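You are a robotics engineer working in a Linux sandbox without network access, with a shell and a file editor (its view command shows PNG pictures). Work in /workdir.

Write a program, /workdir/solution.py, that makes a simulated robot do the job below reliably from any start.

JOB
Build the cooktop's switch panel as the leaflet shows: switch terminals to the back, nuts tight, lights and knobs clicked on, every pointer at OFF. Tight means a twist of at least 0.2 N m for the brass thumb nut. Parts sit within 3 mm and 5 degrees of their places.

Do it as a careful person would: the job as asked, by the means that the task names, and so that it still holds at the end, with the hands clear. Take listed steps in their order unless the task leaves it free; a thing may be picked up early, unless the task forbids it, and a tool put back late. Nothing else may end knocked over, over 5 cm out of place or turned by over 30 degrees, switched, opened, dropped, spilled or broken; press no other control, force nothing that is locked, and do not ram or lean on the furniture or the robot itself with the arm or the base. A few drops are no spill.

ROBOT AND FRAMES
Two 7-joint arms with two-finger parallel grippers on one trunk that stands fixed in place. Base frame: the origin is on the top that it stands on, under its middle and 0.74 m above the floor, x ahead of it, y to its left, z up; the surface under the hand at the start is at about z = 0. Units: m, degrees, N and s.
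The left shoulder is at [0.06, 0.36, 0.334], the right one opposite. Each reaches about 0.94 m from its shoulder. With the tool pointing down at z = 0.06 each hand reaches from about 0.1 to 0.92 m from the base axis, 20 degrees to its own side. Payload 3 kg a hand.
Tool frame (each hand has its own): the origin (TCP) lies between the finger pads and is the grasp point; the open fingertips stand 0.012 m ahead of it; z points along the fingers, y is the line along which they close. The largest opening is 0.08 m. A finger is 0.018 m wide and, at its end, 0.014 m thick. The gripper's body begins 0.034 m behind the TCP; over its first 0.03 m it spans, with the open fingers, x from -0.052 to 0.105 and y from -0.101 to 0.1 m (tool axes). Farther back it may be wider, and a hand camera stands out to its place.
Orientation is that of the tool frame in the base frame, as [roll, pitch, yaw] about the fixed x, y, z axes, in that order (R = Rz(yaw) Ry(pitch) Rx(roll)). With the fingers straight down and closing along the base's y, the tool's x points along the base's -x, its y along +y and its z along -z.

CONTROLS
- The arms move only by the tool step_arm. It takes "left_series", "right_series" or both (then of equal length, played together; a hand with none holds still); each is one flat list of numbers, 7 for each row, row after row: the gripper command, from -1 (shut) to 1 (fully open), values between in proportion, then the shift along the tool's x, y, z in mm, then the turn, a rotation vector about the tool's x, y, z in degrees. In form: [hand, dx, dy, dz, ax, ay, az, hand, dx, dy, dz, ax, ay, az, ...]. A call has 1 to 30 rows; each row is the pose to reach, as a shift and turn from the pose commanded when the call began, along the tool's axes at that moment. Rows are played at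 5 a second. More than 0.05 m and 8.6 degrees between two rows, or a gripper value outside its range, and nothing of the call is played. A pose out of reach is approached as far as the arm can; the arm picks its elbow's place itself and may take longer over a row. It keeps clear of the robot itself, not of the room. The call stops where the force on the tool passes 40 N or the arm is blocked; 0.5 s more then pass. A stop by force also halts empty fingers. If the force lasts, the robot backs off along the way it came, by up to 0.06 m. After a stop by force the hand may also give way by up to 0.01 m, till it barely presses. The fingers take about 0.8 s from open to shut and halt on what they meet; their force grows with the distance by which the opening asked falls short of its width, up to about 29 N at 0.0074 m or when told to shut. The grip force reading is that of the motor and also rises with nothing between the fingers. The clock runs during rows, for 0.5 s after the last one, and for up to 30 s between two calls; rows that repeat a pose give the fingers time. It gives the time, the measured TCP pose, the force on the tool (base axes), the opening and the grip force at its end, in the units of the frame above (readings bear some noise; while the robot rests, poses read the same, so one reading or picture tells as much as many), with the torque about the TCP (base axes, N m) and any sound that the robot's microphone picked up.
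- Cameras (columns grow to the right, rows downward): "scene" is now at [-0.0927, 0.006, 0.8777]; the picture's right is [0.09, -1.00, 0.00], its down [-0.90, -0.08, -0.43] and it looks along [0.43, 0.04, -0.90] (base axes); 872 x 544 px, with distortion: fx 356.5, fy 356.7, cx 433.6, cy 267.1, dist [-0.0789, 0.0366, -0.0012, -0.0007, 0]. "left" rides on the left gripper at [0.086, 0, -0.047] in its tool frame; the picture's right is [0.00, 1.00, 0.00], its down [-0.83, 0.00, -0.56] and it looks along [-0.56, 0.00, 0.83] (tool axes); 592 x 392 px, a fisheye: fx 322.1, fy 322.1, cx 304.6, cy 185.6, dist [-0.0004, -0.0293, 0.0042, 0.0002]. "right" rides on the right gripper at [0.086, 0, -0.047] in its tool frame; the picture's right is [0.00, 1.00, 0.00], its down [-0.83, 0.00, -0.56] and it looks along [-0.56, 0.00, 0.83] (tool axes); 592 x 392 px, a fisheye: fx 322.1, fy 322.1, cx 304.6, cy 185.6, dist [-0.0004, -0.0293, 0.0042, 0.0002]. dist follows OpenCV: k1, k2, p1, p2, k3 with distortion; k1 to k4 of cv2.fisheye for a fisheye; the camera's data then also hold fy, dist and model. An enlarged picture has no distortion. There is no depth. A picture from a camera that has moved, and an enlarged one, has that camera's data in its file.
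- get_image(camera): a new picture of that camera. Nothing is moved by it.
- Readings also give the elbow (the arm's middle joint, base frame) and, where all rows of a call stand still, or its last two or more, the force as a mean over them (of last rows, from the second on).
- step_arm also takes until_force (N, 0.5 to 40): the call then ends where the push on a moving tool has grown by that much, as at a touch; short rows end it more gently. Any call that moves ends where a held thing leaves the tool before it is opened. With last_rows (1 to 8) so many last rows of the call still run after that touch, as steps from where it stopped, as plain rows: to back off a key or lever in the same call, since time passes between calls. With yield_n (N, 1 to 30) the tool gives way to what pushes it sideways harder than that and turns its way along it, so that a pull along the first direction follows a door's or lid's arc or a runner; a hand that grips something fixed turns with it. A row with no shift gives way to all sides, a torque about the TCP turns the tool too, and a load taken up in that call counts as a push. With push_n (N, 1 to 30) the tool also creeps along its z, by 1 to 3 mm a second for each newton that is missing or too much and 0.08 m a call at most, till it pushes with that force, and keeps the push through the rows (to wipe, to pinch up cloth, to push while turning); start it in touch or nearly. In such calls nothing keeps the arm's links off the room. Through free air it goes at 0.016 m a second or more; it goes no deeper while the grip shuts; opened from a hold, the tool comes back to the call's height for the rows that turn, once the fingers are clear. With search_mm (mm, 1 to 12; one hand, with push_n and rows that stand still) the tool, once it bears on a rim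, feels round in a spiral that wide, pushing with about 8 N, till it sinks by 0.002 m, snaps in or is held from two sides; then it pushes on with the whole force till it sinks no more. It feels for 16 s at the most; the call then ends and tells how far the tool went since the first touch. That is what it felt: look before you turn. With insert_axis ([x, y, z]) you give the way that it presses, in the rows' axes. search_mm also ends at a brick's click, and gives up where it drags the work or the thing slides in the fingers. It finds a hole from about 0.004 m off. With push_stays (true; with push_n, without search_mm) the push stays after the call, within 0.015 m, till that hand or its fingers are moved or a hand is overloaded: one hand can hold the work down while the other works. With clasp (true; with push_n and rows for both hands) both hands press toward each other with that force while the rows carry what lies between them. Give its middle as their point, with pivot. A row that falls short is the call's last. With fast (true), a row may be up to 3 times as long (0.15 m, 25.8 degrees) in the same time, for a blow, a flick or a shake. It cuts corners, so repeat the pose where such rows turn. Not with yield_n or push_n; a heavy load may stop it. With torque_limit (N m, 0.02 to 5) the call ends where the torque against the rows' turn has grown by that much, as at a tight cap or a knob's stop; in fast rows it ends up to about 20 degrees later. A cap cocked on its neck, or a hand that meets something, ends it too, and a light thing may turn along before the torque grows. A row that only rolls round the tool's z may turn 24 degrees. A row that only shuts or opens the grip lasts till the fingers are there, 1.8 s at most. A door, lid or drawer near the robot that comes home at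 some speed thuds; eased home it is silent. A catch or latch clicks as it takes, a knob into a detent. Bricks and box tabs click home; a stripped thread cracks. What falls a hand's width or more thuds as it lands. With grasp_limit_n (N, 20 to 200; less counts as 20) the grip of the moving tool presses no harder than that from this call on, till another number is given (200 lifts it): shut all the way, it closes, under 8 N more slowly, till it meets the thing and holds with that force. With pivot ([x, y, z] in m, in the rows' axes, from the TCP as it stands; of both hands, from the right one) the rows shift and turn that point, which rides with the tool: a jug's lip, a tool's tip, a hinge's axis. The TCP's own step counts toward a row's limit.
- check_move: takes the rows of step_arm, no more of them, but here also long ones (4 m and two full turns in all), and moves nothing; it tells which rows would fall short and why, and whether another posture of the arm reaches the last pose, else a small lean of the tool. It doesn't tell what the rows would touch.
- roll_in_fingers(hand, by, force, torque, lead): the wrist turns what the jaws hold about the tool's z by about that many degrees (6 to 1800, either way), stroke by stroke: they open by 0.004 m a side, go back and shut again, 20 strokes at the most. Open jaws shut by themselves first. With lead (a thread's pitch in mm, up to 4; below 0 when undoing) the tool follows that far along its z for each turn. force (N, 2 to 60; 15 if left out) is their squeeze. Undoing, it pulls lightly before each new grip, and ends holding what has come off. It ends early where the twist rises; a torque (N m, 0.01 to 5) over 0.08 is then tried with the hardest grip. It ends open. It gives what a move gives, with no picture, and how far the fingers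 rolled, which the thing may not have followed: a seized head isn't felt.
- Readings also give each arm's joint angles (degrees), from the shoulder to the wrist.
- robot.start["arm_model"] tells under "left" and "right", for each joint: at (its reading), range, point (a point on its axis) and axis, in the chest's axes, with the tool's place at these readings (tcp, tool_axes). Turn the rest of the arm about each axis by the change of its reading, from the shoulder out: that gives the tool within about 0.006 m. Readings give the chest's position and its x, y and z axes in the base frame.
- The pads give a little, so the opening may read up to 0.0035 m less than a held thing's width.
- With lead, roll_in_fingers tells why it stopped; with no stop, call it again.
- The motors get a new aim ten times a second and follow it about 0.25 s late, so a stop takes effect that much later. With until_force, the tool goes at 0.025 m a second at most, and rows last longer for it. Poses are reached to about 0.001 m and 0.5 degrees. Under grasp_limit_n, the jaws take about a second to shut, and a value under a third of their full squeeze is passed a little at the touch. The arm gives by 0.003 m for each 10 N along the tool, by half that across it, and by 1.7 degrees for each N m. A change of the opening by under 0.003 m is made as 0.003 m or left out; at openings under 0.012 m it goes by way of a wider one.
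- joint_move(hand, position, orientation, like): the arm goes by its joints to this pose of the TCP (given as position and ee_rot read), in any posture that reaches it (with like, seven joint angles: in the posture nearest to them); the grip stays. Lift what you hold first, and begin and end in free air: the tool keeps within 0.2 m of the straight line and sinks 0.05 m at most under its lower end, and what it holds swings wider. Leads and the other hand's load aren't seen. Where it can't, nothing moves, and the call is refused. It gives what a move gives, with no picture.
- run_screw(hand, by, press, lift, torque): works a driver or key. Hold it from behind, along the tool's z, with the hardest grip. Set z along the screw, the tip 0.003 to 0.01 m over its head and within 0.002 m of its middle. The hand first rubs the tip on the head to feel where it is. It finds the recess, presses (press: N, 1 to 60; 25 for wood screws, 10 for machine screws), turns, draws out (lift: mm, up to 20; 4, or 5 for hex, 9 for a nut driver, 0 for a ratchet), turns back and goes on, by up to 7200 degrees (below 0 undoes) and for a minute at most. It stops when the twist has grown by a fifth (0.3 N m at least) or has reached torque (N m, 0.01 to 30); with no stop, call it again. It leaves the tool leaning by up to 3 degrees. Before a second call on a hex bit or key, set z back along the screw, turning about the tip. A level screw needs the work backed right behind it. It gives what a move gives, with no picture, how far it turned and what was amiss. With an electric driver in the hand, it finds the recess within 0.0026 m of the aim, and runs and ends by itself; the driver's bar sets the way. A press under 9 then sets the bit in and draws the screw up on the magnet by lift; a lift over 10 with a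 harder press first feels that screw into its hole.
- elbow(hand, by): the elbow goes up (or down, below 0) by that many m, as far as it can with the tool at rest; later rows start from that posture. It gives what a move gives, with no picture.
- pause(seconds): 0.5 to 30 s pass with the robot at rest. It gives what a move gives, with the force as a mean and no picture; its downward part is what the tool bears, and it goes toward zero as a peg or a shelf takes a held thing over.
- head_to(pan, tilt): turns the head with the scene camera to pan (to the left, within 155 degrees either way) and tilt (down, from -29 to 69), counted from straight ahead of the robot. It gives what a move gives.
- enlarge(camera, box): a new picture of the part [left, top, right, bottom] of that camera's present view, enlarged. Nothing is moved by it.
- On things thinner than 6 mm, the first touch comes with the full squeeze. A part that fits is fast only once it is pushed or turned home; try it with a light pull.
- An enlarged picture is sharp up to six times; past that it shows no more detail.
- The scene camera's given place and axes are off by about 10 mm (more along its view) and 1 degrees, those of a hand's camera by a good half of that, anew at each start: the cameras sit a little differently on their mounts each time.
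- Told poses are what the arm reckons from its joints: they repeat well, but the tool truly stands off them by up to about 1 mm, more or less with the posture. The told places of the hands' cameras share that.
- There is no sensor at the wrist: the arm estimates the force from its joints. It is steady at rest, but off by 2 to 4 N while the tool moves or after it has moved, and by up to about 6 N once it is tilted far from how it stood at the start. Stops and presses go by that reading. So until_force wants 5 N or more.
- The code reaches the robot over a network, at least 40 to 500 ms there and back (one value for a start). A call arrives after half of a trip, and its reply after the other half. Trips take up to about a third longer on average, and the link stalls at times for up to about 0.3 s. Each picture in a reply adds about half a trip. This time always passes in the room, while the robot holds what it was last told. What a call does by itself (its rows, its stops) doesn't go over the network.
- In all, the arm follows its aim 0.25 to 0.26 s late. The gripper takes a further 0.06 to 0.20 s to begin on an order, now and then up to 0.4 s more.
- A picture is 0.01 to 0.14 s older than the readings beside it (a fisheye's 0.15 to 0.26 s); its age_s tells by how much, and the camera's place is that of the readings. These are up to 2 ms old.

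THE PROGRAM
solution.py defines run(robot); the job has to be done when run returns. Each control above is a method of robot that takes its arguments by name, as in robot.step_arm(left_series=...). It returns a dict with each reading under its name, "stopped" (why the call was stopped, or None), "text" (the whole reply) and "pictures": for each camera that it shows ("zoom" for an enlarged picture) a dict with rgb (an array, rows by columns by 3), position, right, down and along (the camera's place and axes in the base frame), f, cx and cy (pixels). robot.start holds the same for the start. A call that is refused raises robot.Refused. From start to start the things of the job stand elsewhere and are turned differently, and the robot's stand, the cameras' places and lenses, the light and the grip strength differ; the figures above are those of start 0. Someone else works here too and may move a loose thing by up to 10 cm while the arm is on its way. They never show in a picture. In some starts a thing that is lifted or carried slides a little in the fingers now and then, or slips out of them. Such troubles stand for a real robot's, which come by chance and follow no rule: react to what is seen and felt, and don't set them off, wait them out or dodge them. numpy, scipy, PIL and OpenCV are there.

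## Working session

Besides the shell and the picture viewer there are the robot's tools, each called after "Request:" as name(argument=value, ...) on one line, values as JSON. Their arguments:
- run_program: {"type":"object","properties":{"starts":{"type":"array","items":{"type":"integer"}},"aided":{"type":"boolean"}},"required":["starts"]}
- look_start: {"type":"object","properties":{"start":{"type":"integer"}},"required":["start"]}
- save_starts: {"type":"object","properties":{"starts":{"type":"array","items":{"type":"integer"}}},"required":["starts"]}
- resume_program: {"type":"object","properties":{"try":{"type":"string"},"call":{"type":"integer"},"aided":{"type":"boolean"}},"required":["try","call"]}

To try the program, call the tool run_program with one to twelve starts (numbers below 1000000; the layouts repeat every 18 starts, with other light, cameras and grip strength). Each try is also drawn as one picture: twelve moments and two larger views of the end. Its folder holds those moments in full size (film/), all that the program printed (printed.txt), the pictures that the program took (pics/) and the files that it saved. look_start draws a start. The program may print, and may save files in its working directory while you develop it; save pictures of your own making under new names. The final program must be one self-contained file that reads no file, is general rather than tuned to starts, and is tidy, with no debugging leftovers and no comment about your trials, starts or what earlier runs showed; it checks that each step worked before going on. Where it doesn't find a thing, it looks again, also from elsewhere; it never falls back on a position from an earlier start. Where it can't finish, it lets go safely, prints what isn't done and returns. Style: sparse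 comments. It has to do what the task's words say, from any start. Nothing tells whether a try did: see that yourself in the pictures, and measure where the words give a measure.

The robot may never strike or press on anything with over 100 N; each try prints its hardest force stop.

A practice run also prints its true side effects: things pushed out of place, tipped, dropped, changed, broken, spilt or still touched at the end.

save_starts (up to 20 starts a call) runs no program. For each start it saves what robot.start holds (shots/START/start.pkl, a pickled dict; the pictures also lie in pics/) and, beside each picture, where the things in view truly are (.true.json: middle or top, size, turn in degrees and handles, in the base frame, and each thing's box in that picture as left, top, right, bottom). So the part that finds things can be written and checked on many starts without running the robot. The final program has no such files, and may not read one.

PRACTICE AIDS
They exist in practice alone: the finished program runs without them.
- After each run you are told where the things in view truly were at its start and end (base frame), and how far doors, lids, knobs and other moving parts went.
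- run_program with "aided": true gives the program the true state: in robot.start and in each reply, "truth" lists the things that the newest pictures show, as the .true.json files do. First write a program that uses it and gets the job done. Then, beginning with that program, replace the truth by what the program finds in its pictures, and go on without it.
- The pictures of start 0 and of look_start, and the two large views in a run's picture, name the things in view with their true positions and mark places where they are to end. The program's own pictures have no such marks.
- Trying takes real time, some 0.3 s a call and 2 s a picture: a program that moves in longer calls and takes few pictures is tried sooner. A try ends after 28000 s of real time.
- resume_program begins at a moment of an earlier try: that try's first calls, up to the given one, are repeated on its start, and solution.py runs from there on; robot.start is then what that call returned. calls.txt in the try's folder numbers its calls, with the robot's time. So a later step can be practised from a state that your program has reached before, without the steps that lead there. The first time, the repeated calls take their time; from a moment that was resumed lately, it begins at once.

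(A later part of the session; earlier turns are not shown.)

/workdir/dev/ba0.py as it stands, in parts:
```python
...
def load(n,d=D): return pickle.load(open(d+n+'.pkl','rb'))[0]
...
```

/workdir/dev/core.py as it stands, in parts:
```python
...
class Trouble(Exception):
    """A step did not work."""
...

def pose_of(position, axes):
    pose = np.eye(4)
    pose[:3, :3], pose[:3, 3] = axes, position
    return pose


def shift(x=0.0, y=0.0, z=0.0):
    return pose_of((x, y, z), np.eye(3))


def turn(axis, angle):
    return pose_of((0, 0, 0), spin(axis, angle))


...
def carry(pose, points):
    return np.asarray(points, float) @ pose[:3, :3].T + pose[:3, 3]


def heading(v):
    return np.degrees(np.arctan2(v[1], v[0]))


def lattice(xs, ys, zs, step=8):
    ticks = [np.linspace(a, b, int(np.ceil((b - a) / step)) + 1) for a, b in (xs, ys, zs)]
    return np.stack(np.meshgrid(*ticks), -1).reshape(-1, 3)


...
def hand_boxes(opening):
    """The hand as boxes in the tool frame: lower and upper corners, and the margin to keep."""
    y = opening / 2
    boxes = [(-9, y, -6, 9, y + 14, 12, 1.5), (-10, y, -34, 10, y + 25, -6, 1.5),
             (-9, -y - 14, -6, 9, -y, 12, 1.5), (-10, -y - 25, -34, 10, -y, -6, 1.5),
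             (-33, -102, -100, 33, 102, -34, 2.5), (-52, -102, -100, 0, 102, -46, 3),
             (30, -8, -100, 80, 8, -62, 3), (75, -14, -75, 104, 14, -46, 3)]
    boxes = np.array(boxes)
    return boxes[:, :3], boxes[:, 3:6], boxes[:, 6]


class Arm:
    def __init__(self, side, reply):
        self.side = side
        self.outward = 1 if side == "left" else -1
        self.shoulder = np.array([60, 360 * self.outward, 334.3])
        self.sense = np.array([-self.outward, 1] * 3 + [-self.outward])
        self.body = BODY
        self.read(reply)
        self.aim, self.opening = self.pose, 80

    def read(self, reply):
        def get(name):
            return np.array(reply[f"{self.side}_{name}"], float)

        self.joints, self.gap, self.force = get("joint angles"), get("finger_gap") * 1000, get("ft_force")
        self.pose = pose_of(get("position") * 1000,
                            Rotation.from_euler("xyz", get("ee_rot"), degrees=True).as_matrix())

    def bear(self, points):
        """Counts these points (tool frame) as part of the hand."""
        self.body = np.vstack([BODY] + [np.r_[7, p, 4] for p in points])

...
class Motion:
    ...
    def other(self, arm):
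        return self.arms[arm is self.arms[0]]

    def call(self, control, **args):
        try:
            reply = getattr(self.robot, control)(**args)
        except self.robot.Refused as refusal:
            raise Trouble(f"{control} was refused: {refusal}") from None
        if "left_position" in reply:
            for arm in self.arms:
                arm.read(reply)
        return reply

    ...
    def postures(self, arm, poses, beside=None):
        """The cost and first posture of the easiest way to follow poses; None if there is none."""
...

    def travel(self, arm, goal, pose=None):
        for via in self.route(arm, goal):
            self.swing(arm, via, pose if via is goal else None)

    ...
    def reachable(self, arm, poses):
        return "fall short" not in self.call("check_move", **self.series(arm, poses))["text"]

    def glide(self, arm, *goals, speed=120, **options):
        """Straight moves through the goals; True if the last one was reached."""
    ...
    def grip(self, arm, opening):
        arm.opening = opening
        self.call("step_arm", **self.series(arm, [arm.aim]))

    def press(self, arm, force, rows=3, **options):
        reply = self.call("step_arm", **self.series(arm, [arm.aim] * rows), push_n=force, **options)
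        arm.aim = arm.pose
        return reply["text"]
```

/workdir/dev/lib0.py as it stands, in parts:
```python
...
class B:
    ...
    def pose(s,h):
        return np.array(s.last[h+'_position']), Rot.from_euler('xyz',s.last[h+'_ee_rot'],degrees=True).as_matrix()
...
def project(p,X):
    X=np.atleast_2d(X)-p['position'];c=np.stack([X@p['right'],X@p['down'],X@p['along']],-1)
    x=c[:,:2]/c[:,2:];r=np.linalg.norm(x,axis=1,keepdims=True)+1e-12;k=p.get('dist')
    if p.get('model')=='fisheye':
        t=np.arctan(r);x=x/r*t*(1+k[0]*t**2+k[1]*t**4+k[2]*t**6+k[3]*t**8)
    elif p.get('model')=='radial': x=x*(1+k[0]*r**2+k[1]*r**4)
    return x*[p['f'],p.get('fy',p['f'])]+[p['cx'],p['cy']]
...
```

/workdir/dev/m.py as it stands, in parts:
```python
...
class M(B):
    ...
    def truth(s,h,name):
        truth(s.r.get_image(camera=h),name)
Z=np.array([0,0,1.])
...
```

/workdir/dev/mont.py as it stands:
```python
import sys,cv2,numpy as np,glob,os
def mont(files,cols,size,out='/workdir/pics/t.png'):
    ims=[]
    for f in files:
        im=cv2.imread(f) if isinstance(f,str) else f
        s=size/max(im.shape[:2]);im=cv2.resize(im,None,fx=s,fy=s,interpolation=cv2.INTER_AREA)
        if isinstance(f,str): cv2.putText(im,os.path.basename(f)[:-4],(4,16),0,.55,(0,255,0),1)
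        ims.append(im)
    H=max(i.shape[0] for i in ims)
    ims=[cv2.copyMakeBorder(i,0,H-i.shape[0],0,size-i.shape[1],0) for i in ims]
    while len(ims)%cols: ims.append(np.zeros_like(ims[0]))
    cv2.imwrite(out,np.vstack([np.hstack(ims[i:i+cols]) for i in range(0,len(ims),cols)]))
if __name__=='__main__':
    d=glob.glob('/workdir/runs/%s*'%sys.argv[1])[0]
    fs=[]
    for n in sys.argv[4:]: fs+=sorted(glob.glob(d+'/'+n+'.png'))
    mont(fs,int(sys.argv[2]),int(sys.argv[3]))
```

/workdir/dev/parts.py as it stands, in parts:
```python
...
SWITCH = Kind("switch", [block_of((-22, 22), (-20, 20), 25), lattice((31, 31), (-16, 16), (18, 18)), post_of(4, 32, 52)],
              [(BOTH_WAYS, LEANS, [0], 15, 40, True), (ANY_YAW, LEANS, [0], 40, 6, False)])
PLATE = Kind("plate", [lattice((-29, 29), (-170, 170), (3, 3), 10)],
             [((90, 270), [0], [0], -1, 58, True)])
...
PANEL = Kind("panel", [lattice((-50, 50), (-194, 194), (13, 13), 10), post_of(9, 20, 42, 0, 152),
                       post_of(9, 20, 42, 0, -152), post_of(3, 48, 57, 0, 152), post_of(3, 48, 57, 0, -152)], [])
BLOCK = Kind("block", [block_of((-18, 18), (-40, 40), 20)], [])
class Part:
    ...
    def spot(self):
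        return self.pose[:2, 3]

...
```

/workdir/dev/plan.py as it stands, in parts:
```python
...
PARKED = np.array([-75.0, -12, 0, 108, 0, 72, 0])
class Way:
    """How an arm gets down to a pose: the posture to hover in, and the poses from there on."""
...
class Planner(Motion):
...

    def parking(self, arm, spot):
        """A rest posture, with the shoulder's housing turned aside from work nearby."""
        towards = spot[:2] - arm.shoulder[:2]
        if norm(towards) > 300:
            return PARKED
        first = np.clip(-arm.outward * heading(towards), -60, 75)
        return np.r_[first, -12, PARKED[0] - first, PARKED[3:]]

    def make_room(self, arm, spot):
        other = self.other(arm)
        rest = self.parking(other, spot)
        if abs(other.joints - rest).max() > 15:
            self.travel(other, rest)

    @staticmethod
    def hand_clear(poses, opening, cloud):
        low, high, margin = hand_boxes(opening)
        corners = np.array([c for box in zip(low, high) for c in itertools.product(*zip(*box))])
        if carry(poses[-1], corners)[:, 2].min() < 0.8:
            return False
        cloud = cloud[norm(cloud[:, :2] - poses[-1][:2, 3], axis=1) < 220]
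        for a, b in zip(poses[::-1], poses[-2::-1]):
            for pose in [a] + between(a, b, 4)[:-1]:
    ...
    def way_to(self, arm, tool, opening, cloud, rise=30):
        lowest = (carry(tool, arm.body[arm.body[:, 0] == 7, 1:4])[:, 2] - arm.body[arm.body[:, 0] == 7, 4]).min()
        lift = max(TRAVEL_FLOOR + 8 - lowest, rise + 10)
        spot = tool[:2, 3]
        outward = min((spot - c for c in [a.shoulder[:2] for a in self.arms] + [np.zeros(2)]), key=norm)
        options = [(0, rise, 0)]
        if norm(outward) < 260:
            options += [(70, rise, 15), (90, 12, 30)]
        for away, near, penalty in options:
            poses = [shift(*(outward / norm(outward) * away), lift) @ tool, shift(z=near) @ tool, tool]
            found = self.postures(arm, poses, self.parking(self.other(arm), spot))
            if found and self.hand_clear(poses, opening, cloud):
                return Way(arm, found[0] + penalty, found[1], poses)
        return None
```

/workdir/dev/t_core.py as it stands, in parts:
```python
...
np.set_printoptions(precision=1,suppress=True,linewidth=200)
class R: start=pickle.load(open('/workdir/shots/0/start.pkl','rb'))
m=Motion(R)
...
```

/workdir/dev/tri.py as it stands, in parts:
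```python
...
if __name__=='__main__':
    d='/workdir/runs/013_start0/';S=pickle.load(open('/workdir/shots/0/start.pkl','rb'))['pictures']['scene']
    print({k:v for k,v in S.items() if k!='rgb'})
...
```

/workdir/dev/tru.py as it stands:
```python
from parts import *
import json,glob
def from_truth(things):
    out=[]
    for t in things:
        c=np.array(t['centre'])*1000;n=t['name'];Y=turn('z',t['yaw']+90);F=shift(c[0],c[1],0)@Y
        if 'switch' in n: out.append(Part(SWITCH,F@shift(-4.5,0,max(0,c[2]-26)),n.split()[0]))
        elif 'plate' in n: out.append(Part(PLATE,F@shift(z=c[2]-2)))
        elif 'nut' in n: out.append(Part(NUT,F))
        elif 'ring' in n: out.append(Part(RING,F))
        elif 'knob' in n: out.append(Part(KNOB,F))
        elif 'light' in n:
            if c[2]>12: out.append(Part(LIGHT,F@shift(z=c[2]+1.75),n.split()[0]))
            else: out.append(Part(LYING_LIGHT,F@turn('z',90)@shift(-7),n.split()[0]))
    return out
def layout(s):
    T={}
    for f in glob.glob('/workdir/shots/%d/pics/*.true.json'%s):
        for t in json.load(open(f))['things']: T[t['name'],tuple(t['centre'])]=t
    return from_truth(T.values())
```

```bash
cd /workdir; cat > dev/mech.py <<'EOF'
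from plan import *
from tru import *
import pickle, lib0
np.set_printoptions(precision=1,suppress=True,linewidth=200)
PAN={'left':shift(303.57,35.0),'right':shift(302.65,35.5)}
class Mech(Planner):
    def __init__(s,robot):
        super().__init__(robot);s.parts=layout(0);s.panel=Part(PANEL,shift(303.1,35.2));s.parts.append(s.panel);s.n=0;s.last=robot.start
        s.walls=cKDTree(np.vstack([s.walls.data,carry(shift(550,58)@turn('y',29),lattice((0,0),(-210,210),(0,305),20))]))
        s.parts.append(Part(BLOCK,shift(463,315)))
    def call(s,control,**a):
        r=super().call(control,**a)
        if 'left_position' in r: s.last=r
        ex=[l for l in r['text'].split('\n') if l.strip() and not l.startswith(('left_','right_','left ','right ','chest','head','clock'))]
        h=a.get('hand') or ('left' if 'left_series' in a else 'right')
        if control not in('get_image','enlarge') and (control!='check_move' and ex or 'short' in r['text']):
            arm=s.arms[h=='right'];print('  ',control,h[0],arm.pose[:3,3],'F',arm.force,'gap',round(arm.gap,1),r.get('clock'),(' | '.join(ex) if control!='check_move' else r['text']).replace('; the commanded pose is now the measured one','').replace("; the commanded pose now lies on the row's line, as far along as the tool got",'')[:330])
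        return r
    def zoom(s,arm,name,X,rad):
        c=dict(s.robot.start['pictures'][arm.side]) if 'pictures' in s.robot.start and arm.side in s.robot.start['pictures'] else dict(pickle.load(open('/workdir/shots/0/start.pkl','rb'))['pictures'][arm.side])
        p,R=arm.pose[:3,3]/1000,arm.pose[:3,:3]
        c['position']=p+R@[.086,0,-.047];c['right']=R@[0,1,0];c['down']=R@[-.826,0,-.5635];c['along']=R@[-.5635,0,.826]
        u=lib0.project(c,(np.array(X)+np.vstack([np.eye(3),-np.eye(3)])*rad)/1000)
        box=[int(max(0,u[:,0].min())),int(max(0,u[:,1].min())),int(min(592,u[:,0].max())),int(min(392,u[:,1].max()))]
        r=s.robot.enlarge(camera=arm.side,box=box);p=r['pictures']['zoom']
        cv2.imwrite(name+'.png',p['rgb'][...,::-1]);pickle.dump((p,{k:v for k,v in s.last.items() if k!='pictures'},r.get('truth')),open(name+'.pkl','wb'));return r
    def tell(s,arm,name):
        r=s.robot.get_image(camera=arm.side);print('   truth',[(t['centre'],t['yaw'],t['tilt']) for t in r['truth'] if name in t['name']]);return r
    def enter(s,w):
        s.make_room(w.arm,w.poses[-1][:3,3]);s.travel(w.arm,w.joints,w.poses[0])
        if not s.reachable(w.arm,w.poses[1:]): raise Trouble('unreachable')
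    def pick(s,part,name,arms=None,fits=True):
        best=None;cloud=s.cloud(part)
        for g in part.kind.grasps:
            if g.fits!=fits or best and g.cost>best[0]: continue
            for a in arms or s.arms:
                w=s.way_to(a,part.pose@g.pose,g.opening,cloud)
                if w and (not best or w.cost+g.cost<best[0]): best=(w.cost+g.cost,g,w)
        _,g,w=best;arm=w.arm;print('PICK',part,arm.side,w.joints)
        s.enter(w);s.grip(arm,g.opening);s.zoom(arm,name+'_look',part.pose[:3,3]+[0,0,10],45 if part.kind is not PLATE else 120)
        s.glide(arm,w.poses[1]);s.glide(arm,w.poses[2],speed=25,until_force=10)
        s.grip(arm,0);held=inv(g.pose);t=(inv(arm.pose)@part.pose)[:3,3];held[[0,2],3]=t[[0,2]];print('   gap',arm.gap)
        s.zoom(arm,name+'_grip',arm.pose[:3,3],35 if part.kind is not PLATE else 120)
        s.glide(arm,*w.poses[1::-1],speed=100)
        arm.bear(carry(held,part.kind.cloud[::5]));s.parts.remove(part)
        return arm,held@part.kind.body
    def over(s,arm,held,seat,rise,name,free=False,opening=50):
        cloud=s.cloud();ways=[s.way_to(arm,PAN[arm.side]@seat@turn('z',y)@inv(held),opening,cloud,rise) for y in (range(0,360,15) if free else [0])]
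        w=min((w for w in ways if w),key=lambda w:w.cost);print('PLACE',w.joints,w.poses[2][:3,3],heading(w.poses[2][:3,0]))
        s.enter(w);s.zoom(arm,name+'_held',arm.pose[:3,3],35 if name!='plate' else 120);s.zoom(arm,name+'_target',(PAN[arm.side]@seat)[:3,3],40)
        s.glide(arm,w.poses[1],speed=80);return w
    def leave(s,w,opening,name,part,seat):
        arm=w.arm;s.grip(arm,opening);arm.bear([]);s.glide(arm,shift(z=w.poses[0][2,3]-arm.aim[2,3])@arm.aim,speed=100)
        s.zoom(arm,name+'_after',(PAN[arm.side]@seat)[:3,3]+[0,0,10],45 if name!='plate' else 120);part.pose=s.panel.pose@seat;s.parts.append(part)
    def get(s,kind,xy): return min((p for p in s.parts if p.kind is kind),key=lambda p:norm(p.spot-xy))
EOF
cat > solution.py <<'EOF'
import sys,os; sys.path.insert(0,'/workdir/dev')
from mech import *
def run(robot):
    m=Mech(robot)
    for i,(xy,y) in enumerate((((382,298),99),((397,392),33),((207,241),-33),((246,351),-99))):
        p=m.get(SWITCH,xy);seat=shift(0,y,14.5);n='sw%d'%i
        arm,held=m.pick(p,n);w=m.over(arm,held,seat,12,n,opening=47)
        m.press(arm,12,search_mm=4,insert_axis=(-arm.aim[2,:3]).tolist());print('   off',(arm.pose@inv(w.poses[2]))[:3,3]*0+arm.pose[:3,3]-w.poses[2][:3,3])
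        m.leave(w,47,n,p,seat)
    m.tell(arm,'switch')
    p=m.get(PLATE,(0,0));seat=shift(0,0,41.7);n='plate'
    arm,held=m.pick(p,n);w=m.over(arm,held,seat,28,n,opening=66)
    m.glide(arm,shift(z=17)@w.poses[2],speed=15,until_force=6)
    m.press(arm,10,search_mm=3);print('   off',arm.pose[:3,3]-w.poses[2][:3,3])
    m.leave(w,66,n,p,seat);m.tell(arm,'plate')
EOF
```

```text
(no output)
```

Request:
run_program(starts=[0], aided=true)

```text
start 0: the program crashed; ended at 16 s after 11 calls; force stops 0; side effects: none; picture: runs/016_start0/film.png
truly, at the start (base frame, m): brown burner switch middle [0.207, 0.241, 0.026], turned -116.0 degrees; white burner switch middle [0.246, 0.351, 0.026], turned 112.0 degrees; brown burner switch middle [0.382, 0.298, 0.026], turned -73.0 degrees; white burner switch middle [0.397, 0.392, 0.026], turned -135.0 degrees; dial plate middle [0.408, 0.057, 0.018], turned -92.0 degrees; dial ring middle [0.226, -0.22, 0.005], turned -76.0 degrees; dial ring middle [0.263, -0.414, 0.005], turned 158.0 degrees; dial ring middle [0.15, -0.053, 0.005], turned -158.0 degrees; dial ring middle [0.385, -0.439, 0.005], turned -59.0 degrees; brass thumb nut middle [0.24, -0.295, 0.008], turned 20.0 degrees; brass thumb nut middle [0.336, -0.224, 0.008], turned 157.0 degrees; red pilot light middle [0.509, 0.352, 0.007], turned -89.0 degrees; orange pilot light middle [0.504, 0.239, 0.006], turned 20.0 degrees; burner knob middle [0.448, -0.207, 0.012], turned -97.0 degrees; burner knob middle [0.391, -0.324, 0.012], turned -101.0 degrees; burner knob middle [0.486, -0.088, 0.012], turned 73.0 degrees
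truly, at the end (base frame, m): brown burner switch middle [0.207, 0.241, 0.026], turned -116.0 degrees; white burner switch middle [0.246, 0.351, 0.026], turned 112.0 degrees; brown burner switch middle [0.321, 0.362, 0.026], turned -74.0 degrees; white burner switch middle [0.397, 0.392, 0.026], turned -135.0 degrees; dial plate middle [0.408, 0.057, 0.018], turned -92.0 degrees; dial ring middle [0.226, -0.22, 0.005], turned -76.0 degrees; dial ring middle [0.263, -0.414, 0.005], turned 158.0 degrees; dial ring middle [0.15, -0.053, 0.005], turned -158.0 degrees; brass thumb nut middle [0.24, -0.295, 0.008], turned 20.0 degrees; red pilot light middle [0.509, 0.352, 0.007], turned -89.0 degrees; orange pilot light middle [0.504, 0.239, 0.006], turned 20.0 degrees; burner knob middle [0.448, -0.207, 0.012], turned -97.0 degrees; burner knob middle [0.486, -0.088, 0.012], turned 73.0 degrees; burner knob middle [0.546, -0.226, 0.012], turned -82.0 degrees; lamp holder middle [0.463, 0.315, 0.01], turned -90.0 degrees; plate rest middle [0.408, 0.057, 0.008], turned -92.0 degrees
PICK brown switch right [65.2 48.9 -1.3 80.5  1.3 50.6 46.5]
   gap 0.0
Traceback (most recent call last):
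  File "solution.py", line 7, in run
    arm,held=m.pick(p,n);w=m.over(arm,held,seat,12,n,opening=47)
                           ~~~~~~^^^^^^^^^^^^^^^^^^^^^^^^^^^^^^^
  File "/workdir/dev/mech.py", line 49, in over
    w=min((w for w in ways if w),key=lambda w:w.cost);print('PLACE',w.joints,w.poses[2][:3,3],heading(w.poses[2][:3,0]))
ValueError: min() iterable argument is empty
```

```bash
cd /workdir; cat runs/016_start0/calls.txt | tr '\n' ';'; python - <<'EOF'
import pickle
for n in('sw0_look','sw0_grip'):
    p,l,t=pickle.load(open('/workdir/runs/016_start0/%s.pkl'%n,'rb'));print(n,l['clock'],l['right_position'],[(x['name'],x['centre']) for x in t or [] if 'switch' in x['name']])
EOF
cd dev; python mont.py 016 2 400 sw0_look sw0_grip
```

```text
1 2.0 s joint_move;2 4.8 s joint_move;3 7.4 s joint_move;4 7.6 s check_move;5 8.7 s step_arm;6 8.9 s enlarge;7 10.1 s step_arm;8 12.2 s step_arm;9 13.7 s step_arm;10 13.9 s enlarge;11 15.7 s step_arm;sw0_look 8.7 [0.3778, 0.2969, 0.0929] [('brown burner switch', [0.207, 0.241, 0.026]), ('white burner switch', [0.246, 0.351, 0.026]), ('brown burner switch', [0.321, 0.362, 0.026]), ('white burner switch', [0.397, 0.392, 0.026])]
sw0_grip 13.7 [0.3773, 0.2967, 0.0238] [('brown burner switch', [0.207, 0.241, 0.026]), ('white burner switch', [0.246, 0.351, 0.026]), ('brown burner switch', [0.321, 0.362, 0.026]), ('white burner switch', [0.397, 0.392, 0.026])]
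```

View /workdir/runs/016_start0/film.png

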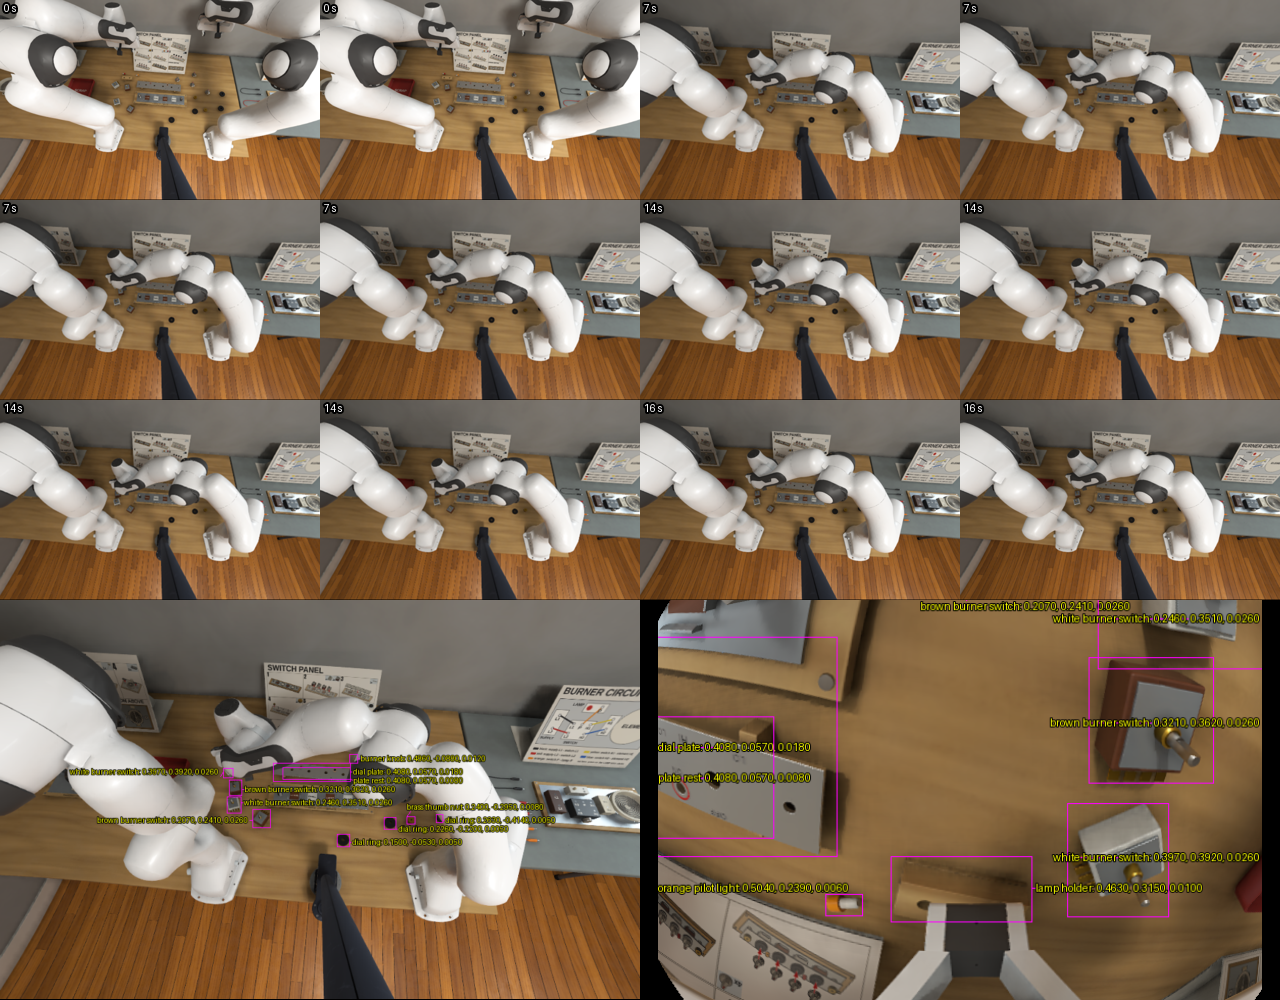

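```bash
cd /workdir; python - <<'EOF'
s=open('dev/core.py').read()
s=s.replace("""    boxes = [(-9, y, -6, 9, y + 14, 12, 1.5), (-10, y, -34, 10, y + 25, -6, 1.5),
             (-9, -y - 14, -6, 9, -y, 12, 1.5), (-10, -y - 25, -34, 10, -y, -6, 1.5),""","""    boxes = [(-9, y, -8, 9, y + 14, 12, 1.5), (-10, y + 2, -34, 10, y + 24, -8, 1),
             (-9, -y - 14, -8, 9, -y, 12, 1.5), (-10, -y - 24, -34, 10, -y - 2, -8, 1),""")
open('dev/core.py','w').write(s)
s=open('dev/mech.py').read()
s=s.replace("s.enter(w);s.grip(arm,g.opening);s.zoom(arm,name+'_look',part.pose[:3,3]+[0,0,10],45 if part.kind is not PLATE else 120)",
"""s.enter(w);s.grip(arm,g.opening);s.zoom(arm,name+'_look',part.pose[:3,3]+[0,0,10],45 if part.kind is not PLATE else 120)
        T=[q for q in from_truth(s.robot.get_image(camera=arm.side)['truth']) if q.kind is part.kind and q.colour==part.colour and all(norm(q.spot-o.spot)>15 for o in s.parts if o is not part)]
        q=min(T,key=lambda q:norm(q.spot-part.spot))
        if norm(q.spot-part.spot)>3: print('MOVED',q.spot);part.pose=q.pose;return s.pick(part,name,arms,fits)""")
s=s.replace("s.parts.append(Part(BLOCK,shift(463,315)))","s.parts.append(Part(BLOCK,shift(463,315)));s.parts.append(Part(KNOB,shift(546,-226)@turn('z',8)))")
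open('dev/mech.py','w').write(s)
EOF
```

```text
(no output)
```

Request:
run_program(starts=[0], aided=true)

```text
start 0: the program crashed; ended at 96 s after 60 calls; force stops 0; side effects: panel switch is still touched; picture: runs/017_start0/film.png
truly, at the start (base frame, m): brown burner switch middle [0.207, 0.241, 0.026], turned -116.0 degrees; white burner switch middle [0.246, 0.351, 0.026], turned 112.0 degrees; brown burner switch middle [0.382, 0.298, 0.026], turned -73.0 degrees; white burner switch middle [0.397, 0.392, 0.026], turned -135.0 degrees; dial plate middle [0.408, 0.057, 0.018], turned -92.0 degrees; dial ring middle [0.226, -0.22, 0.005], turned -76.0 degrees; dial ring middle [0.263, -0.414, 0.005], turned 158.0 degrees; dial ring middle [0.15, -0.053, 0.005], turned -158.0 degrees; dial ring middle [0.385, -0.439, 0.005], turned -59.0 degrees; brass thumb nut middle [0.24, -0.295, 0.008], turned 20.0 degrees; brass thumb nut middle [0.336, -0.224, 0.008], turned 157.0 degrees; red pilot light middle [0.509, 0.352, 0.007], turned -89.0 degrees; orange pilot light middle [0.504, 0.239, 0.006], turned 20.0 degrees; burner knob middle [0.448, -0.207, 0.012], turned -97.0 degrees; burner knob middle [0.391, -0.324, 0.012], turned -101.0 degrees; burner knob middle [0.486, -0.088, 0.012], turned 73.0 degrees
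truly, at the end (base frame, m): brown burner switch middle [0.207, 0.24, 0.095], turned -116.0 degrees; white burner switch middle [0.246, 0.351, 0.026], turned 112.0 degrees; brown burner switch middle [0.308, 0.133, 0.041], turned -90.0 degrees; white burner switch middle [0.307, 0.067, 0.041], turned -90.0 degrees; dial plate middle [0.408, 0.057, 0.018], turned -92.0 degrees; dial ring middle [0.226, -0.22, 0.005], turned -76.0 degrees; dial ring middle [0.263, -0.414, 0.005], turned 158.0 degrees; dial ring middle [0.15, -0.053, 0.005], turned -158.0 degrees; dial ring middle [0.385, -0.439, 0.005], turned -59.0 degrees; brass thumb nut middle [0.24, -0.295, 0.008], turned 20.0 degrees; brass thumb nut middle [0.336, -0.224, 0.008], turned 157.0 degrees; red pilot light middle [0.509, 0.352, 0.007], turned -89.0 degrees; orange pilot light middle [0.504, 0.239, 0.006], turned 20.0 degrees; burner knob middle [0.448, -0.207, 0.012], turned -97.0 degrees; burner knob middle [0.391, -0.324, 0.012], turned -101.0 degrees; lamp holder middle [0.463, 0.315, 0.01], turned -90.0 degrees
39.5
PLACE [ 63.6  21.4   0.3 127.1  -0.2  31.4  64. ] [302.7 134.5  38. ] 180.0
   step_arm r [304.  133.6  38.6] F [ 0.3 -1.   1.1] gap 39.5 28.9 the right tool went since the first touch: [0.0011, -0.0012, 0.0] | stopped in row 3 (right hand): it sank and bears again, or is held from two sides
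   off [ 1.3 -0.9  0.6]
PICK white switch left [ -5.8  -1.5  -0.2 167.4  -0.   14.1 -51. ]
   gap 39.5
PLACE [ 14.7   1.1  35.1 159.8  -1.9  19.3  51.5] [303.5  68.   38.4] 180.0
   step_arm l [302.2  67.2  39.2] F [0.4 1.  0.7] gap 39.5 67.7 the left tool went since the first touch: [-0.0009, -0.0011, 0.0002] | stopped in row 3 (left hand): it sank and bears again, or is held from two sides
   off [-1.3 -0.8  0.8]
PICK brown switch right [ 74.4  31.8   2.3 111.6  -2.   36.6 -76. ]
   gap 39.5
PLACE [  55.     7.7    1.2  149.6   -0.4   22.6 -123.5] [302.6   2.5  38.2] -7.016709298534876e-15
Traceback (most recent call last):
  File "solution.py", line 7, in run
    arm,held=m.pick(p,n);w=m.over(arm,held,seat,12,n,opening=47)
                           ~~~~~~^^^^^^^^^^^^^^^^^^^^^^^^^^^^^^^
  File "/workdir/dev/mech.py", line 53, in over
    s.enter(w);s.zoom(arm,name+'_held',arm.pose[:3,3],35 if name!='plate' else 120);s.zoom(arm,name+'_target',(PAN[arm.side]@seat)[:3,3],40)
    ~~~~~~~^^^
  File "/workdir/dev/mech.py", line 30, in enter
    s.make_room(w.arm,w.poses[-1][:3,3]);s.travel(w.arm,w.joints,w.poses[0])
    ~~~~~~~~~~~^^^^^^^^^^^^^^^^^^^^^^^^^
  File "/workdir/dev/plan.py", line 37, in make_room
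    self.travel(other, rest)
    ~~~~~~~~~~~^^^^^^^^^^^^^
  File "/workdir/dev/core.py", line 312, in travel
    self.swing(arm, via, pose if via is goal else None)
    ~~~~~~~~~~^^^^^^^^^^^^^^^^^^^^^^^^^^^^^^^^^^^^^^^^^
  File "/workdir/dev/core.py", line 303, in swing
    reply = self.call("joint_move", hand=arm.side, position=(pose[:3, 3] / 1000).tolist(), like=goal.tolist(),
  File "/workdir/dev/mech.py", line 12, in call
    r=super().call(control,**a)
  File "/workdir/dev/core.py", line 221, in call
    raise Trouble(f"{control} was refused: {refusal}") from None
core.Trouble: joint_move was refused: it found no way there; nothing moved
```

```bash
cd /workdir; python - <<'EOF'
s=open('dev/plan.py').read()
i=s.index("    def parking");j=s.index("    @staticmethod")
s=s[:i]+'''    def parking(self, arm, spot):
        """A rest posture, with the shoulder's housing turned aside from work nearby."""
        towards = spot[:2] - arm.shoulder[:2]
        if norm(towards) > 260:
            return arm.joints if arm.parked else PARKED
        first = np.clip(-arm.outward * heading(towards), -60, 75)
        if arm.parked and abs(arm.joints[0] - first) < 25:
            return arm.joints
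        return np.r_[first, -12, PARKED[0] - first, PARKED[3:]]

    def park(self, arm, spot):
        rest = self.parking(arm, spot)
        if rest is not arm.joints:
            self.travel(arm, rest)
            arm.parked = True

'''+s[j:]
s=s.replace("return Way(arm, found[0] + penalty, found[1], poses)","return Way(arm, found[0] + penalty + 20 * arm.parked, found[1], poses)")
open('dev/plan.py','w').write(s)
s=open('dev/core.py').read()
s=s.replace("self.aim, self.opening = self.pose, 80","self.aim, self.opening, self.parked = self.pose, 80, False")
s=s.replace("""    def travel(self, arm, goal, pose=None):
""","""    def travel(self, arm, goal, pose=None):
        arm.parked = False
""")
open('dev/core.py','w').write(s)
s=open('dev/mech.py').read()
s=s.replace("s.make_room(w.arm,w.poses[-1][:3,3])","s.park(s.other(w.arm),w.poses[-1][:3,3])")
open('dev/mech.py','w').write(s)
s=open('solution.py').read()
s=s.replace("""        m.press(arm,12,search_mm=4,insert_axis=(-arm.aim[2,:3]).tolist());print('   off',(arm.pose@inv(w.poses[2]))[:3,3]*0+arm.pose[:3,3]-w.poses[2][:3,3])""",
"""        m.glide(arm,shift(z=-3)@w.poses[2],speed=15,until_force=6)
        if arm.pose[2,3]-w.poses[2][2,3]>2 or i==2: m.press(arm,12,search_mm=4,insert_axis=(-arm.aim[2,:3]).tolist())
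        print('   off',arm.pose[:3,3]-w.poses[2][:3,3])""")
open('solution.py','w').write(s)
EOF
```

```text
(no output)
```

Request:
run_program(starts=[0], aided=true)

```text
start 0: the program crashed; ended at 128 s after 92 calls; force stops 0; side effects: none; picture: runs/018_start0/film.png
truly, at the start (base frame, m): brown burner switch middle [0.207, 0.241, 0.026], turned -116.0 degrees; white burner switch middle [0.246, 0.351, 0.026], turned 112.0 degrees; brown burner switch middle [0.382, 0.298, 0.026], turned -73.0 degrees; white burner switch middle [0.397, 0.392, 0.026], turned -135.0 degrees; dial plate middle [0.408, 0.057, 0.018], turned -92.0 degrees; dial ring middle [0.226, -0.22, 0.005], turned -76.0 degrees; dial ring middle [0.263, -0.414, 0.005], turned 158.0 degrees; dial ring middle [0.15, -0.053, 0.005], turned -158.0 degrees; dial ring middle [0.385, -0.439, 0.005], turned -59.0 degrees; brass thumb nut middle [0.24, -0.295, 0.008], turned 20.0 degrees; brass thumb nut middle [0.336, -0.224, 0.008], turned 157.0 degrees; red pilot light middle [0.509, 0.352, 0.007], turned -89.0 degrees; orange pilot light middle [0.504, 0.239, 0.006], turned 20.0 degrees; burner knob middle [0.448, -0.207, 0.012], turned -97.0 degrees; burner knob middle [0.391, -0.324, 0.012], turned -101.0 degrees; burner knob middle [0.486, -0.088, 0.012], turned 73.0 degrees
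truly, at the end (base frame, m): brown burner switch middle [0.308, 0.002, 0.041], turned -90.0 degrees; white burner switch middle [0.307, -0.064, 0.041], turned -89.0 degrees; brown burner switch middle [0.307, 0.135, 0.041], turned -90.0 degrees; white burner switch middle [0.308, 0.068, 0.041], turned -90.0 degrees; dial plate middle [0.408, 0.057, 0.018], turned -92.0 degrees; dial ring middle [0.226, -0.22, 0.005], turned -76.0 degrees; dial ring middle [0.263, -0.414, 0.005], turned 158.0 degrees; dial ring middle [0.15, -0.053, 0.005], turned -158.0 degrees; dial ring middle [0.385, -0.439, 0.005], turned -59.0 degrees; brass thumb nut middle [0.24, -0.295, 0.008], turned 20.0 degrees; brass thumb nut middle [0.336, -0.224, 0.008], turned 157.0 degrees; red pilot light middle [0.509, 0.352, 0.007], turned -89.0 degrees; orange pilot light middle [0.504, 0.239, 0.006], turned 20.0 degrees; burner knob middle [0.448, -0.207, 0.012], turned -97.0 degrees; burner knob middle [0.391, -0.324, 0.012], turned -101.0 degrees; burner knob middle [0.486, -0.088, 0.012], turned 73.0 degrees
PICK brown switch right [65.2 48.9 -1.3 80.5  1.3 50.6 46.5]
   gap 39.5
PLACE [ 63.5  21.5   0.3 127.1  -0.2  31.4  64. ] [302.8 134.5  37.8] 180.0
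   step_arm r [303.2 134.8  38.6] F [ 0.  -1.1 -0.1] gap 39.5 24.4 stopped in row 6 (right hand): the force on the tool changed by as much as was asked
   off [0.4 0.3 0.8]
PICK white switch left [ -5.8  -1.5  -0.2 167.4  -0.   14.1 -51. ]
   gap 39.5
PLACE [ 76.4   1.2 -26.  159.7   1.6  19.2  49. ] [304.   68.   37.7] 180.0
   step_arm l [303.6  68.3  38.1] F [1.  0.3 1.9] gap 39.5 56.7 stopped in row 6 (left hand): the force on the tool changed by as much as was asked
   off [-0.4  0.3  0.4]
PICK brown switch right [ 74.4  31.8   2.3 111.6  -2.   36.6 -76. ]
   gap 39.5
PLACE [  55.1    7.8    1.1  149.7   -0.4   22.6 -123.5] [302.4   2.5  37.8] -7.016709298534876e-15
   step_arm r [302.6   2.6  38.4] F [-0.3  0.5 -0.4] gap 39.5 90.1 stopped in row 6 (right hand): the force on the tool changed by as much as was asked
   step_arm r [303.6   2.2  38.1] F [-1.3 -0.4  0.8] gap 39.5 95.6 the right tool went since the first touch: [0.001, -0.0005, 0.0] | stopped in row 3 (right hand): it sank and bears again, or is held from two sides
   off [ 1.2 -0.3  0.3]
PICK white switch right [  40.5   66.1   53.    74.4  -53.6   65.1 -103.5]
   gap 39.5
PLACE [ 36.3   1.4  14.2 159.3  -1.1  19.3  51.5] [302.4 -63.5  37.5] 180.0
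   step_arm r [303.1 -63.7  38.3] F [-0.4 -1.1  2.4] gap 39.5 124.8 stopped in row 6 (right hand): the force on the tool changed by as much as was asked
   off [ 0.7 -0.2  0.8]
   truth [([0.308, 0.002, 0.041], -90.0, 0), ([0.307, -0.064, 0.041], -89.0, 0), ([0.307, 0.135, 0.041], -90.0, 0), ([0.308, 0.068, 0.041], -90.0, 0)]
Traceback (most recent call last):
  File "solution.py", line 14, in run
    arm,held=m.pick(p,n);w=m.over(arm,held,seat,28,n,opening=66)
             ~~~~~~^^^^^
  File "/workdir/dev/mech.py", line 39, in pick
    _,g,w=best;arm=w.arm;print('PICK',part,arm.side,w.joints)
    ^^^^^
TypeError: cannot unpack non-iterable NoneType object
```

```bash
cd /workdir; tail -2 runs/018_start0/calls.txt; cat > solution.py <<'EOF'
import sys,os; sys.path.insert(0,'/workdir/dev')
from mech import *
def run(robot):
    m=Planner(robot);arm=m.arms[0]
    m.park(m.arms[1],np.array([300,240.]))
    R=turn('z',0)@DOWN;S=np.array([303.57,187.,56.8])
    def P(x,y,z): return shift(*(S-R[:3,:3]@[x,y,0]+[0,0,z]))@R
    arm.opening=0;w=m.postures(arm,[P(0,-90,50)]);m.travel(arm,w[1],P(0,-90,50));m.grip(arm,0)
    for y in (-70,-88,-96,-101,-105):
        out=[]
        for x in (-56,-48,-40,-32,-26,-20,0,20,26,32):
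            m.glide(arm,P(x,y,-28),speed=100)
            m.glide(arm,P(x,y,-44),speed=20,until_force=5)
            out.append('%d:%.0f'%(x,arm.pose[2,3]-56.8))
            m.glide(arm,P(x,y,-26),speed=100)
        print(y,*out)
EOF
```

```text
91 127.7 s enlarge
92 128.0 s get_image
```

Request:
resume_program(try="018_start0", call=92, aided=true)

```text
start 0: the program ran to its end; ended at 326 s after 155 calls; force stops 2, the hardest at 40 N; side effects: none; picture: runs/019_start0/film.png
truly, at the start (base frame, m): brown burner switch middle [0.207, 0.241, 0.026], turned -116.0 degrees; white burner switch middle [0.246, 0.351, 0.026], turned 112.0 degrees; brown burner switch middle [0.382, 0.298, 0.026], turned -73.0 degrees; white burner switch middle [0.397, 0.392, 0.026], turned -135.0 degrees; dial plate middle [0.408, 0.057, 0.018], turned -92.0 degrees; dial ring middle [0.226, -0.22, 0.005], turned -76.0 degrees; dial ring middle [0.263, -0.414, 0.005], turned 158.0 degrees; dial ring middle [0.15, -0.053, 0.005], turned -158.0 degrees; dial ring middle [0.385, -0.439, 0.005], turned -59.0 degrees; brass thumb nut middle [0.24, -0.295, 0.008], turned 20.0 degrees; brass thumb nut middle [0.336, -0.224, 0.008], turned 157.0 degrees; red pilot light middle [0.509, 0.352, 0.007], turned -89.0 degrees; orange pilot light middle [0.504, 0.239, 0.006], turned 20.0 degrees; burner knob middle [0.448, -0.207, 0.012], turned -97.0 degrees; burner knob middle [0.391, -0.324, 0.012], turned -101.0 degrees; burner knob middle [0.486, -0.088, 0.012], turned 73.0 degrees
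truly, at the end (base frame, m): brown burner switch middle [0.308, 0.002, 0.041], turned -90.0 degrees; white burner switch middle [0.307, -0.064, 0.041], turned -89.0 degrees; brown burner switch middle [0.307, 0.135, 0.041], turned -90.0 degrees; white burner switch middle [0.308, 0.068, 0.041], turned -90.0 degrees; dial plate middle [0.408, 0.057, 0.018], turned -92.0 degrees; dial ring middle [0.226, -0.22, 0.005], turned -76.0 degrees; dial ring middle [0.263, -0.414, 0.005], turned 158.0 degrees; dial ring middle [0.15, -0.053, 0.005], turned -158.0 degrees; dial ring middle [0.385, -0.439, 0.005], turned -59.0 degrees; brass thumb nut middle [0.24, -0.295, 0.008], turned 20.0 degrees; brass thumb nut middle [0.336, -0.224, 0.008], turned 157.0 degrees; red pilot light middle [0.509, 0.352, 0.007], turned -89.0 degrees; orange pilot light middle [0.504, 0.239, 0.006], turned 20.0 degrees; burner knob middle [0.448, -0.207, 0.012], turned -97.0 degrees; burner knob middle [0.391, -0.324, 0.012], turned -101.0 degrees; burner knob middle [0.486, -0.088, 0.012], turned 73.0 degrees
-70 -56:-44 -48:-43 -40:-44 -32:-44 -26:-44 -20:-39 0:-35 20:-44 26:-44 32:-44
-88 -56:-44 -48:-44 -40:-44 -32:-44 -26:-44 -20:-37 0:-36 20:-44 26:-44 32:-44
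-96 -56:-30 -48:-44 -40:-44 -32:-44 -26:-44 -20:-44 0:-38 20:-44 26:-44 32:-45
-101 -56:-28 -48:-44 -40:-44 -32:-44 -26:-44 -20:-45 0:-43 20:-44 26:-44 32:-44
-105 -56:-28 -48:-44 -40:-44 -32:-44 -26:-44 -20:-44 0:-44 20:-44 26:-44 32:-44
```

View /workdir/runs/019_start0/film.png

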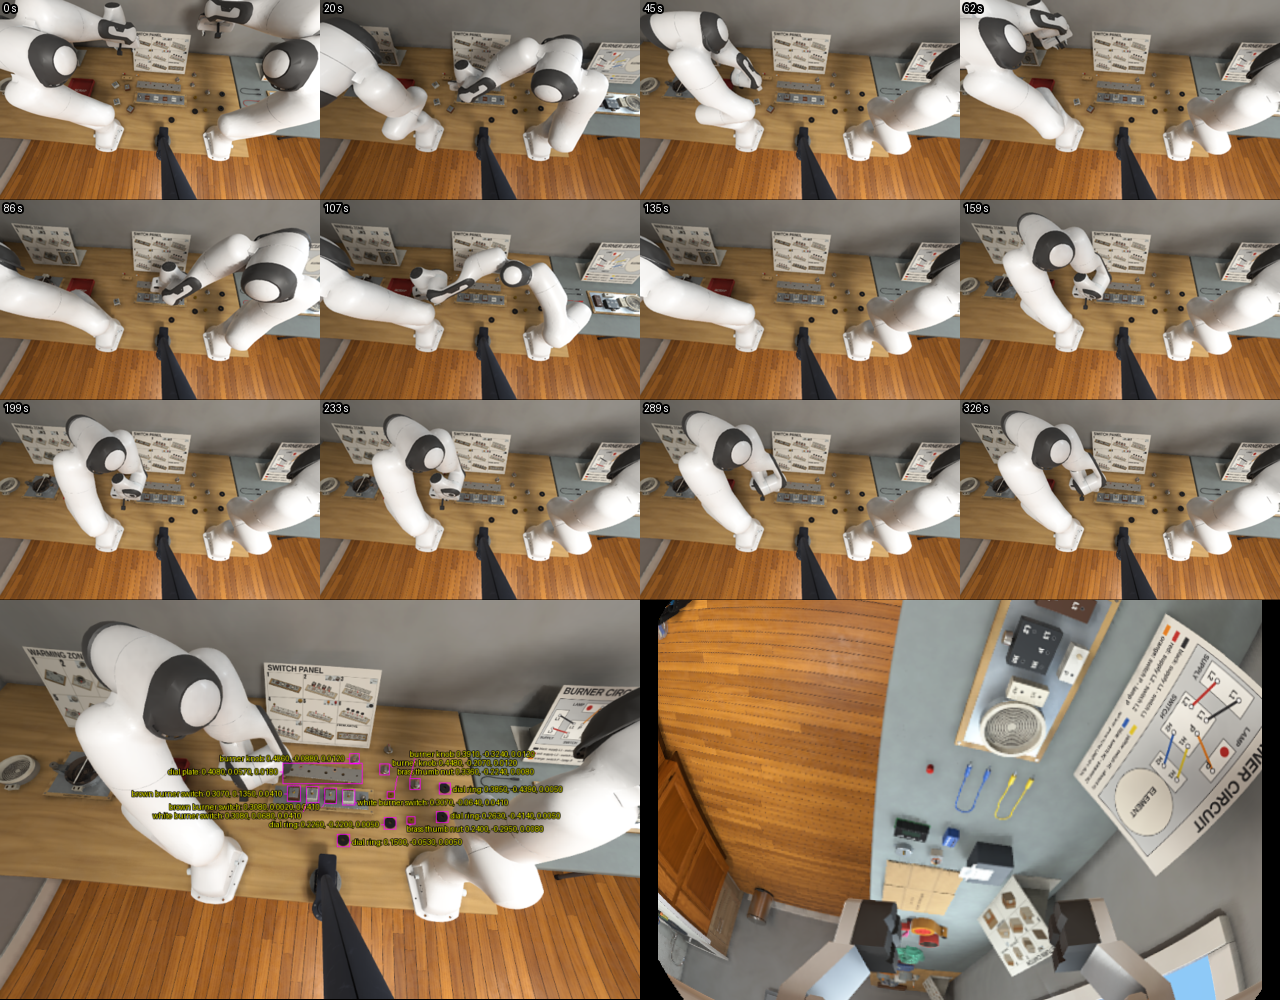

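```bash
cd /workdir; sed -n '93,260p' runs/019_start0/calls.txt | awk '{printf "%s:%.1f ", $1, $2-p; p=$2}'; ls runs/019_start0 runs/019_start0/pics | head -30
```

```text
93:131.3 94:3.3 95:2.9 96:3.4 97:1.5 98:1.9 99:1.7 100:0.9 101:0.9 102:1.8 103:0.9 104:1.0 105:1.7 106:0.9 107:0.9 108:1.7 109:1.1 110:0.9 111:1.7 112:1.0 113:0.9 114:1.9 115:1.1 116:1.1 117:1.6 118:1.1 119:1.1 120:2.1 121:0.9 122:0.9 123:1.7 124:0.9 125:0.9 126:1.7 127:1.1 128:1.9 129:1.7 130:0.9 131:0.9 132:1.7 133:0.9 134:0.9 135:1.7 136:1.0 137:0.9 138:1.8 139:0.9 140:1.0 141:2.1 142:0.9 143:0.9 144:1.5 145:1.1 146:1.2 147:1.6 148:1.0 149:1.1 150:1.5 151:0.9 152:1.0 153:1.5 154:0.9 155:0.9 156:1.5 157:0.9 158:1.7 159:1.1 160:0.9 161:0.9 162:1.5 163:0.9 164:0.9 165:1.5 166:0.9 167:0.9 168:1.5 169:1.0 170:0.9 171:1.5 172:0.9 173:0.9 174:1.5 175:1.0 176:1.3 177:1.5 178:1.1 179:1.1 180:1.7 181:1.0 182:0.9 183:1.8 184:0.9 185:1.0 186:1.7 187:0.9 188:1.8 189:0.9 190:1.1 191:0.9 192:1.7 193:0.9 194:0.9 195:1.7 196:0.9 197:0.9 198:1.8 199:1.0 200:0.9 201:1.7 202:0.9 203:0.9 204:1.7 205:0.9 206:1.1 207:2.0 208:1.1 209:1.1 210:1.5 211:1.1 212:0.9 213:1.5 214:1.0 215:0.9 216:1.5 217:0.9 218:1.7 219:1.1 220:0.9 221:0.9 222:2.1 223:0.9 224:0.9 225:1.7 226:0.9 227:1.0 228:1.8 229:0.9 230:0.9 231:1.7 232:0.9 233:1.1 234:1.7 235:0.9 236:1.1 237:1.7 238:1.1 239:1.1 240:1.7 241:1.0 242:0.9 243:1.7 244:1.1 245:0.9 246:1.8 247:0.9 runs/019_start0:
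calls.txt
film
film.png
pics
printed.txt
solution.py

runs/019_start0/pics:
113_right.json
113_right.png
```

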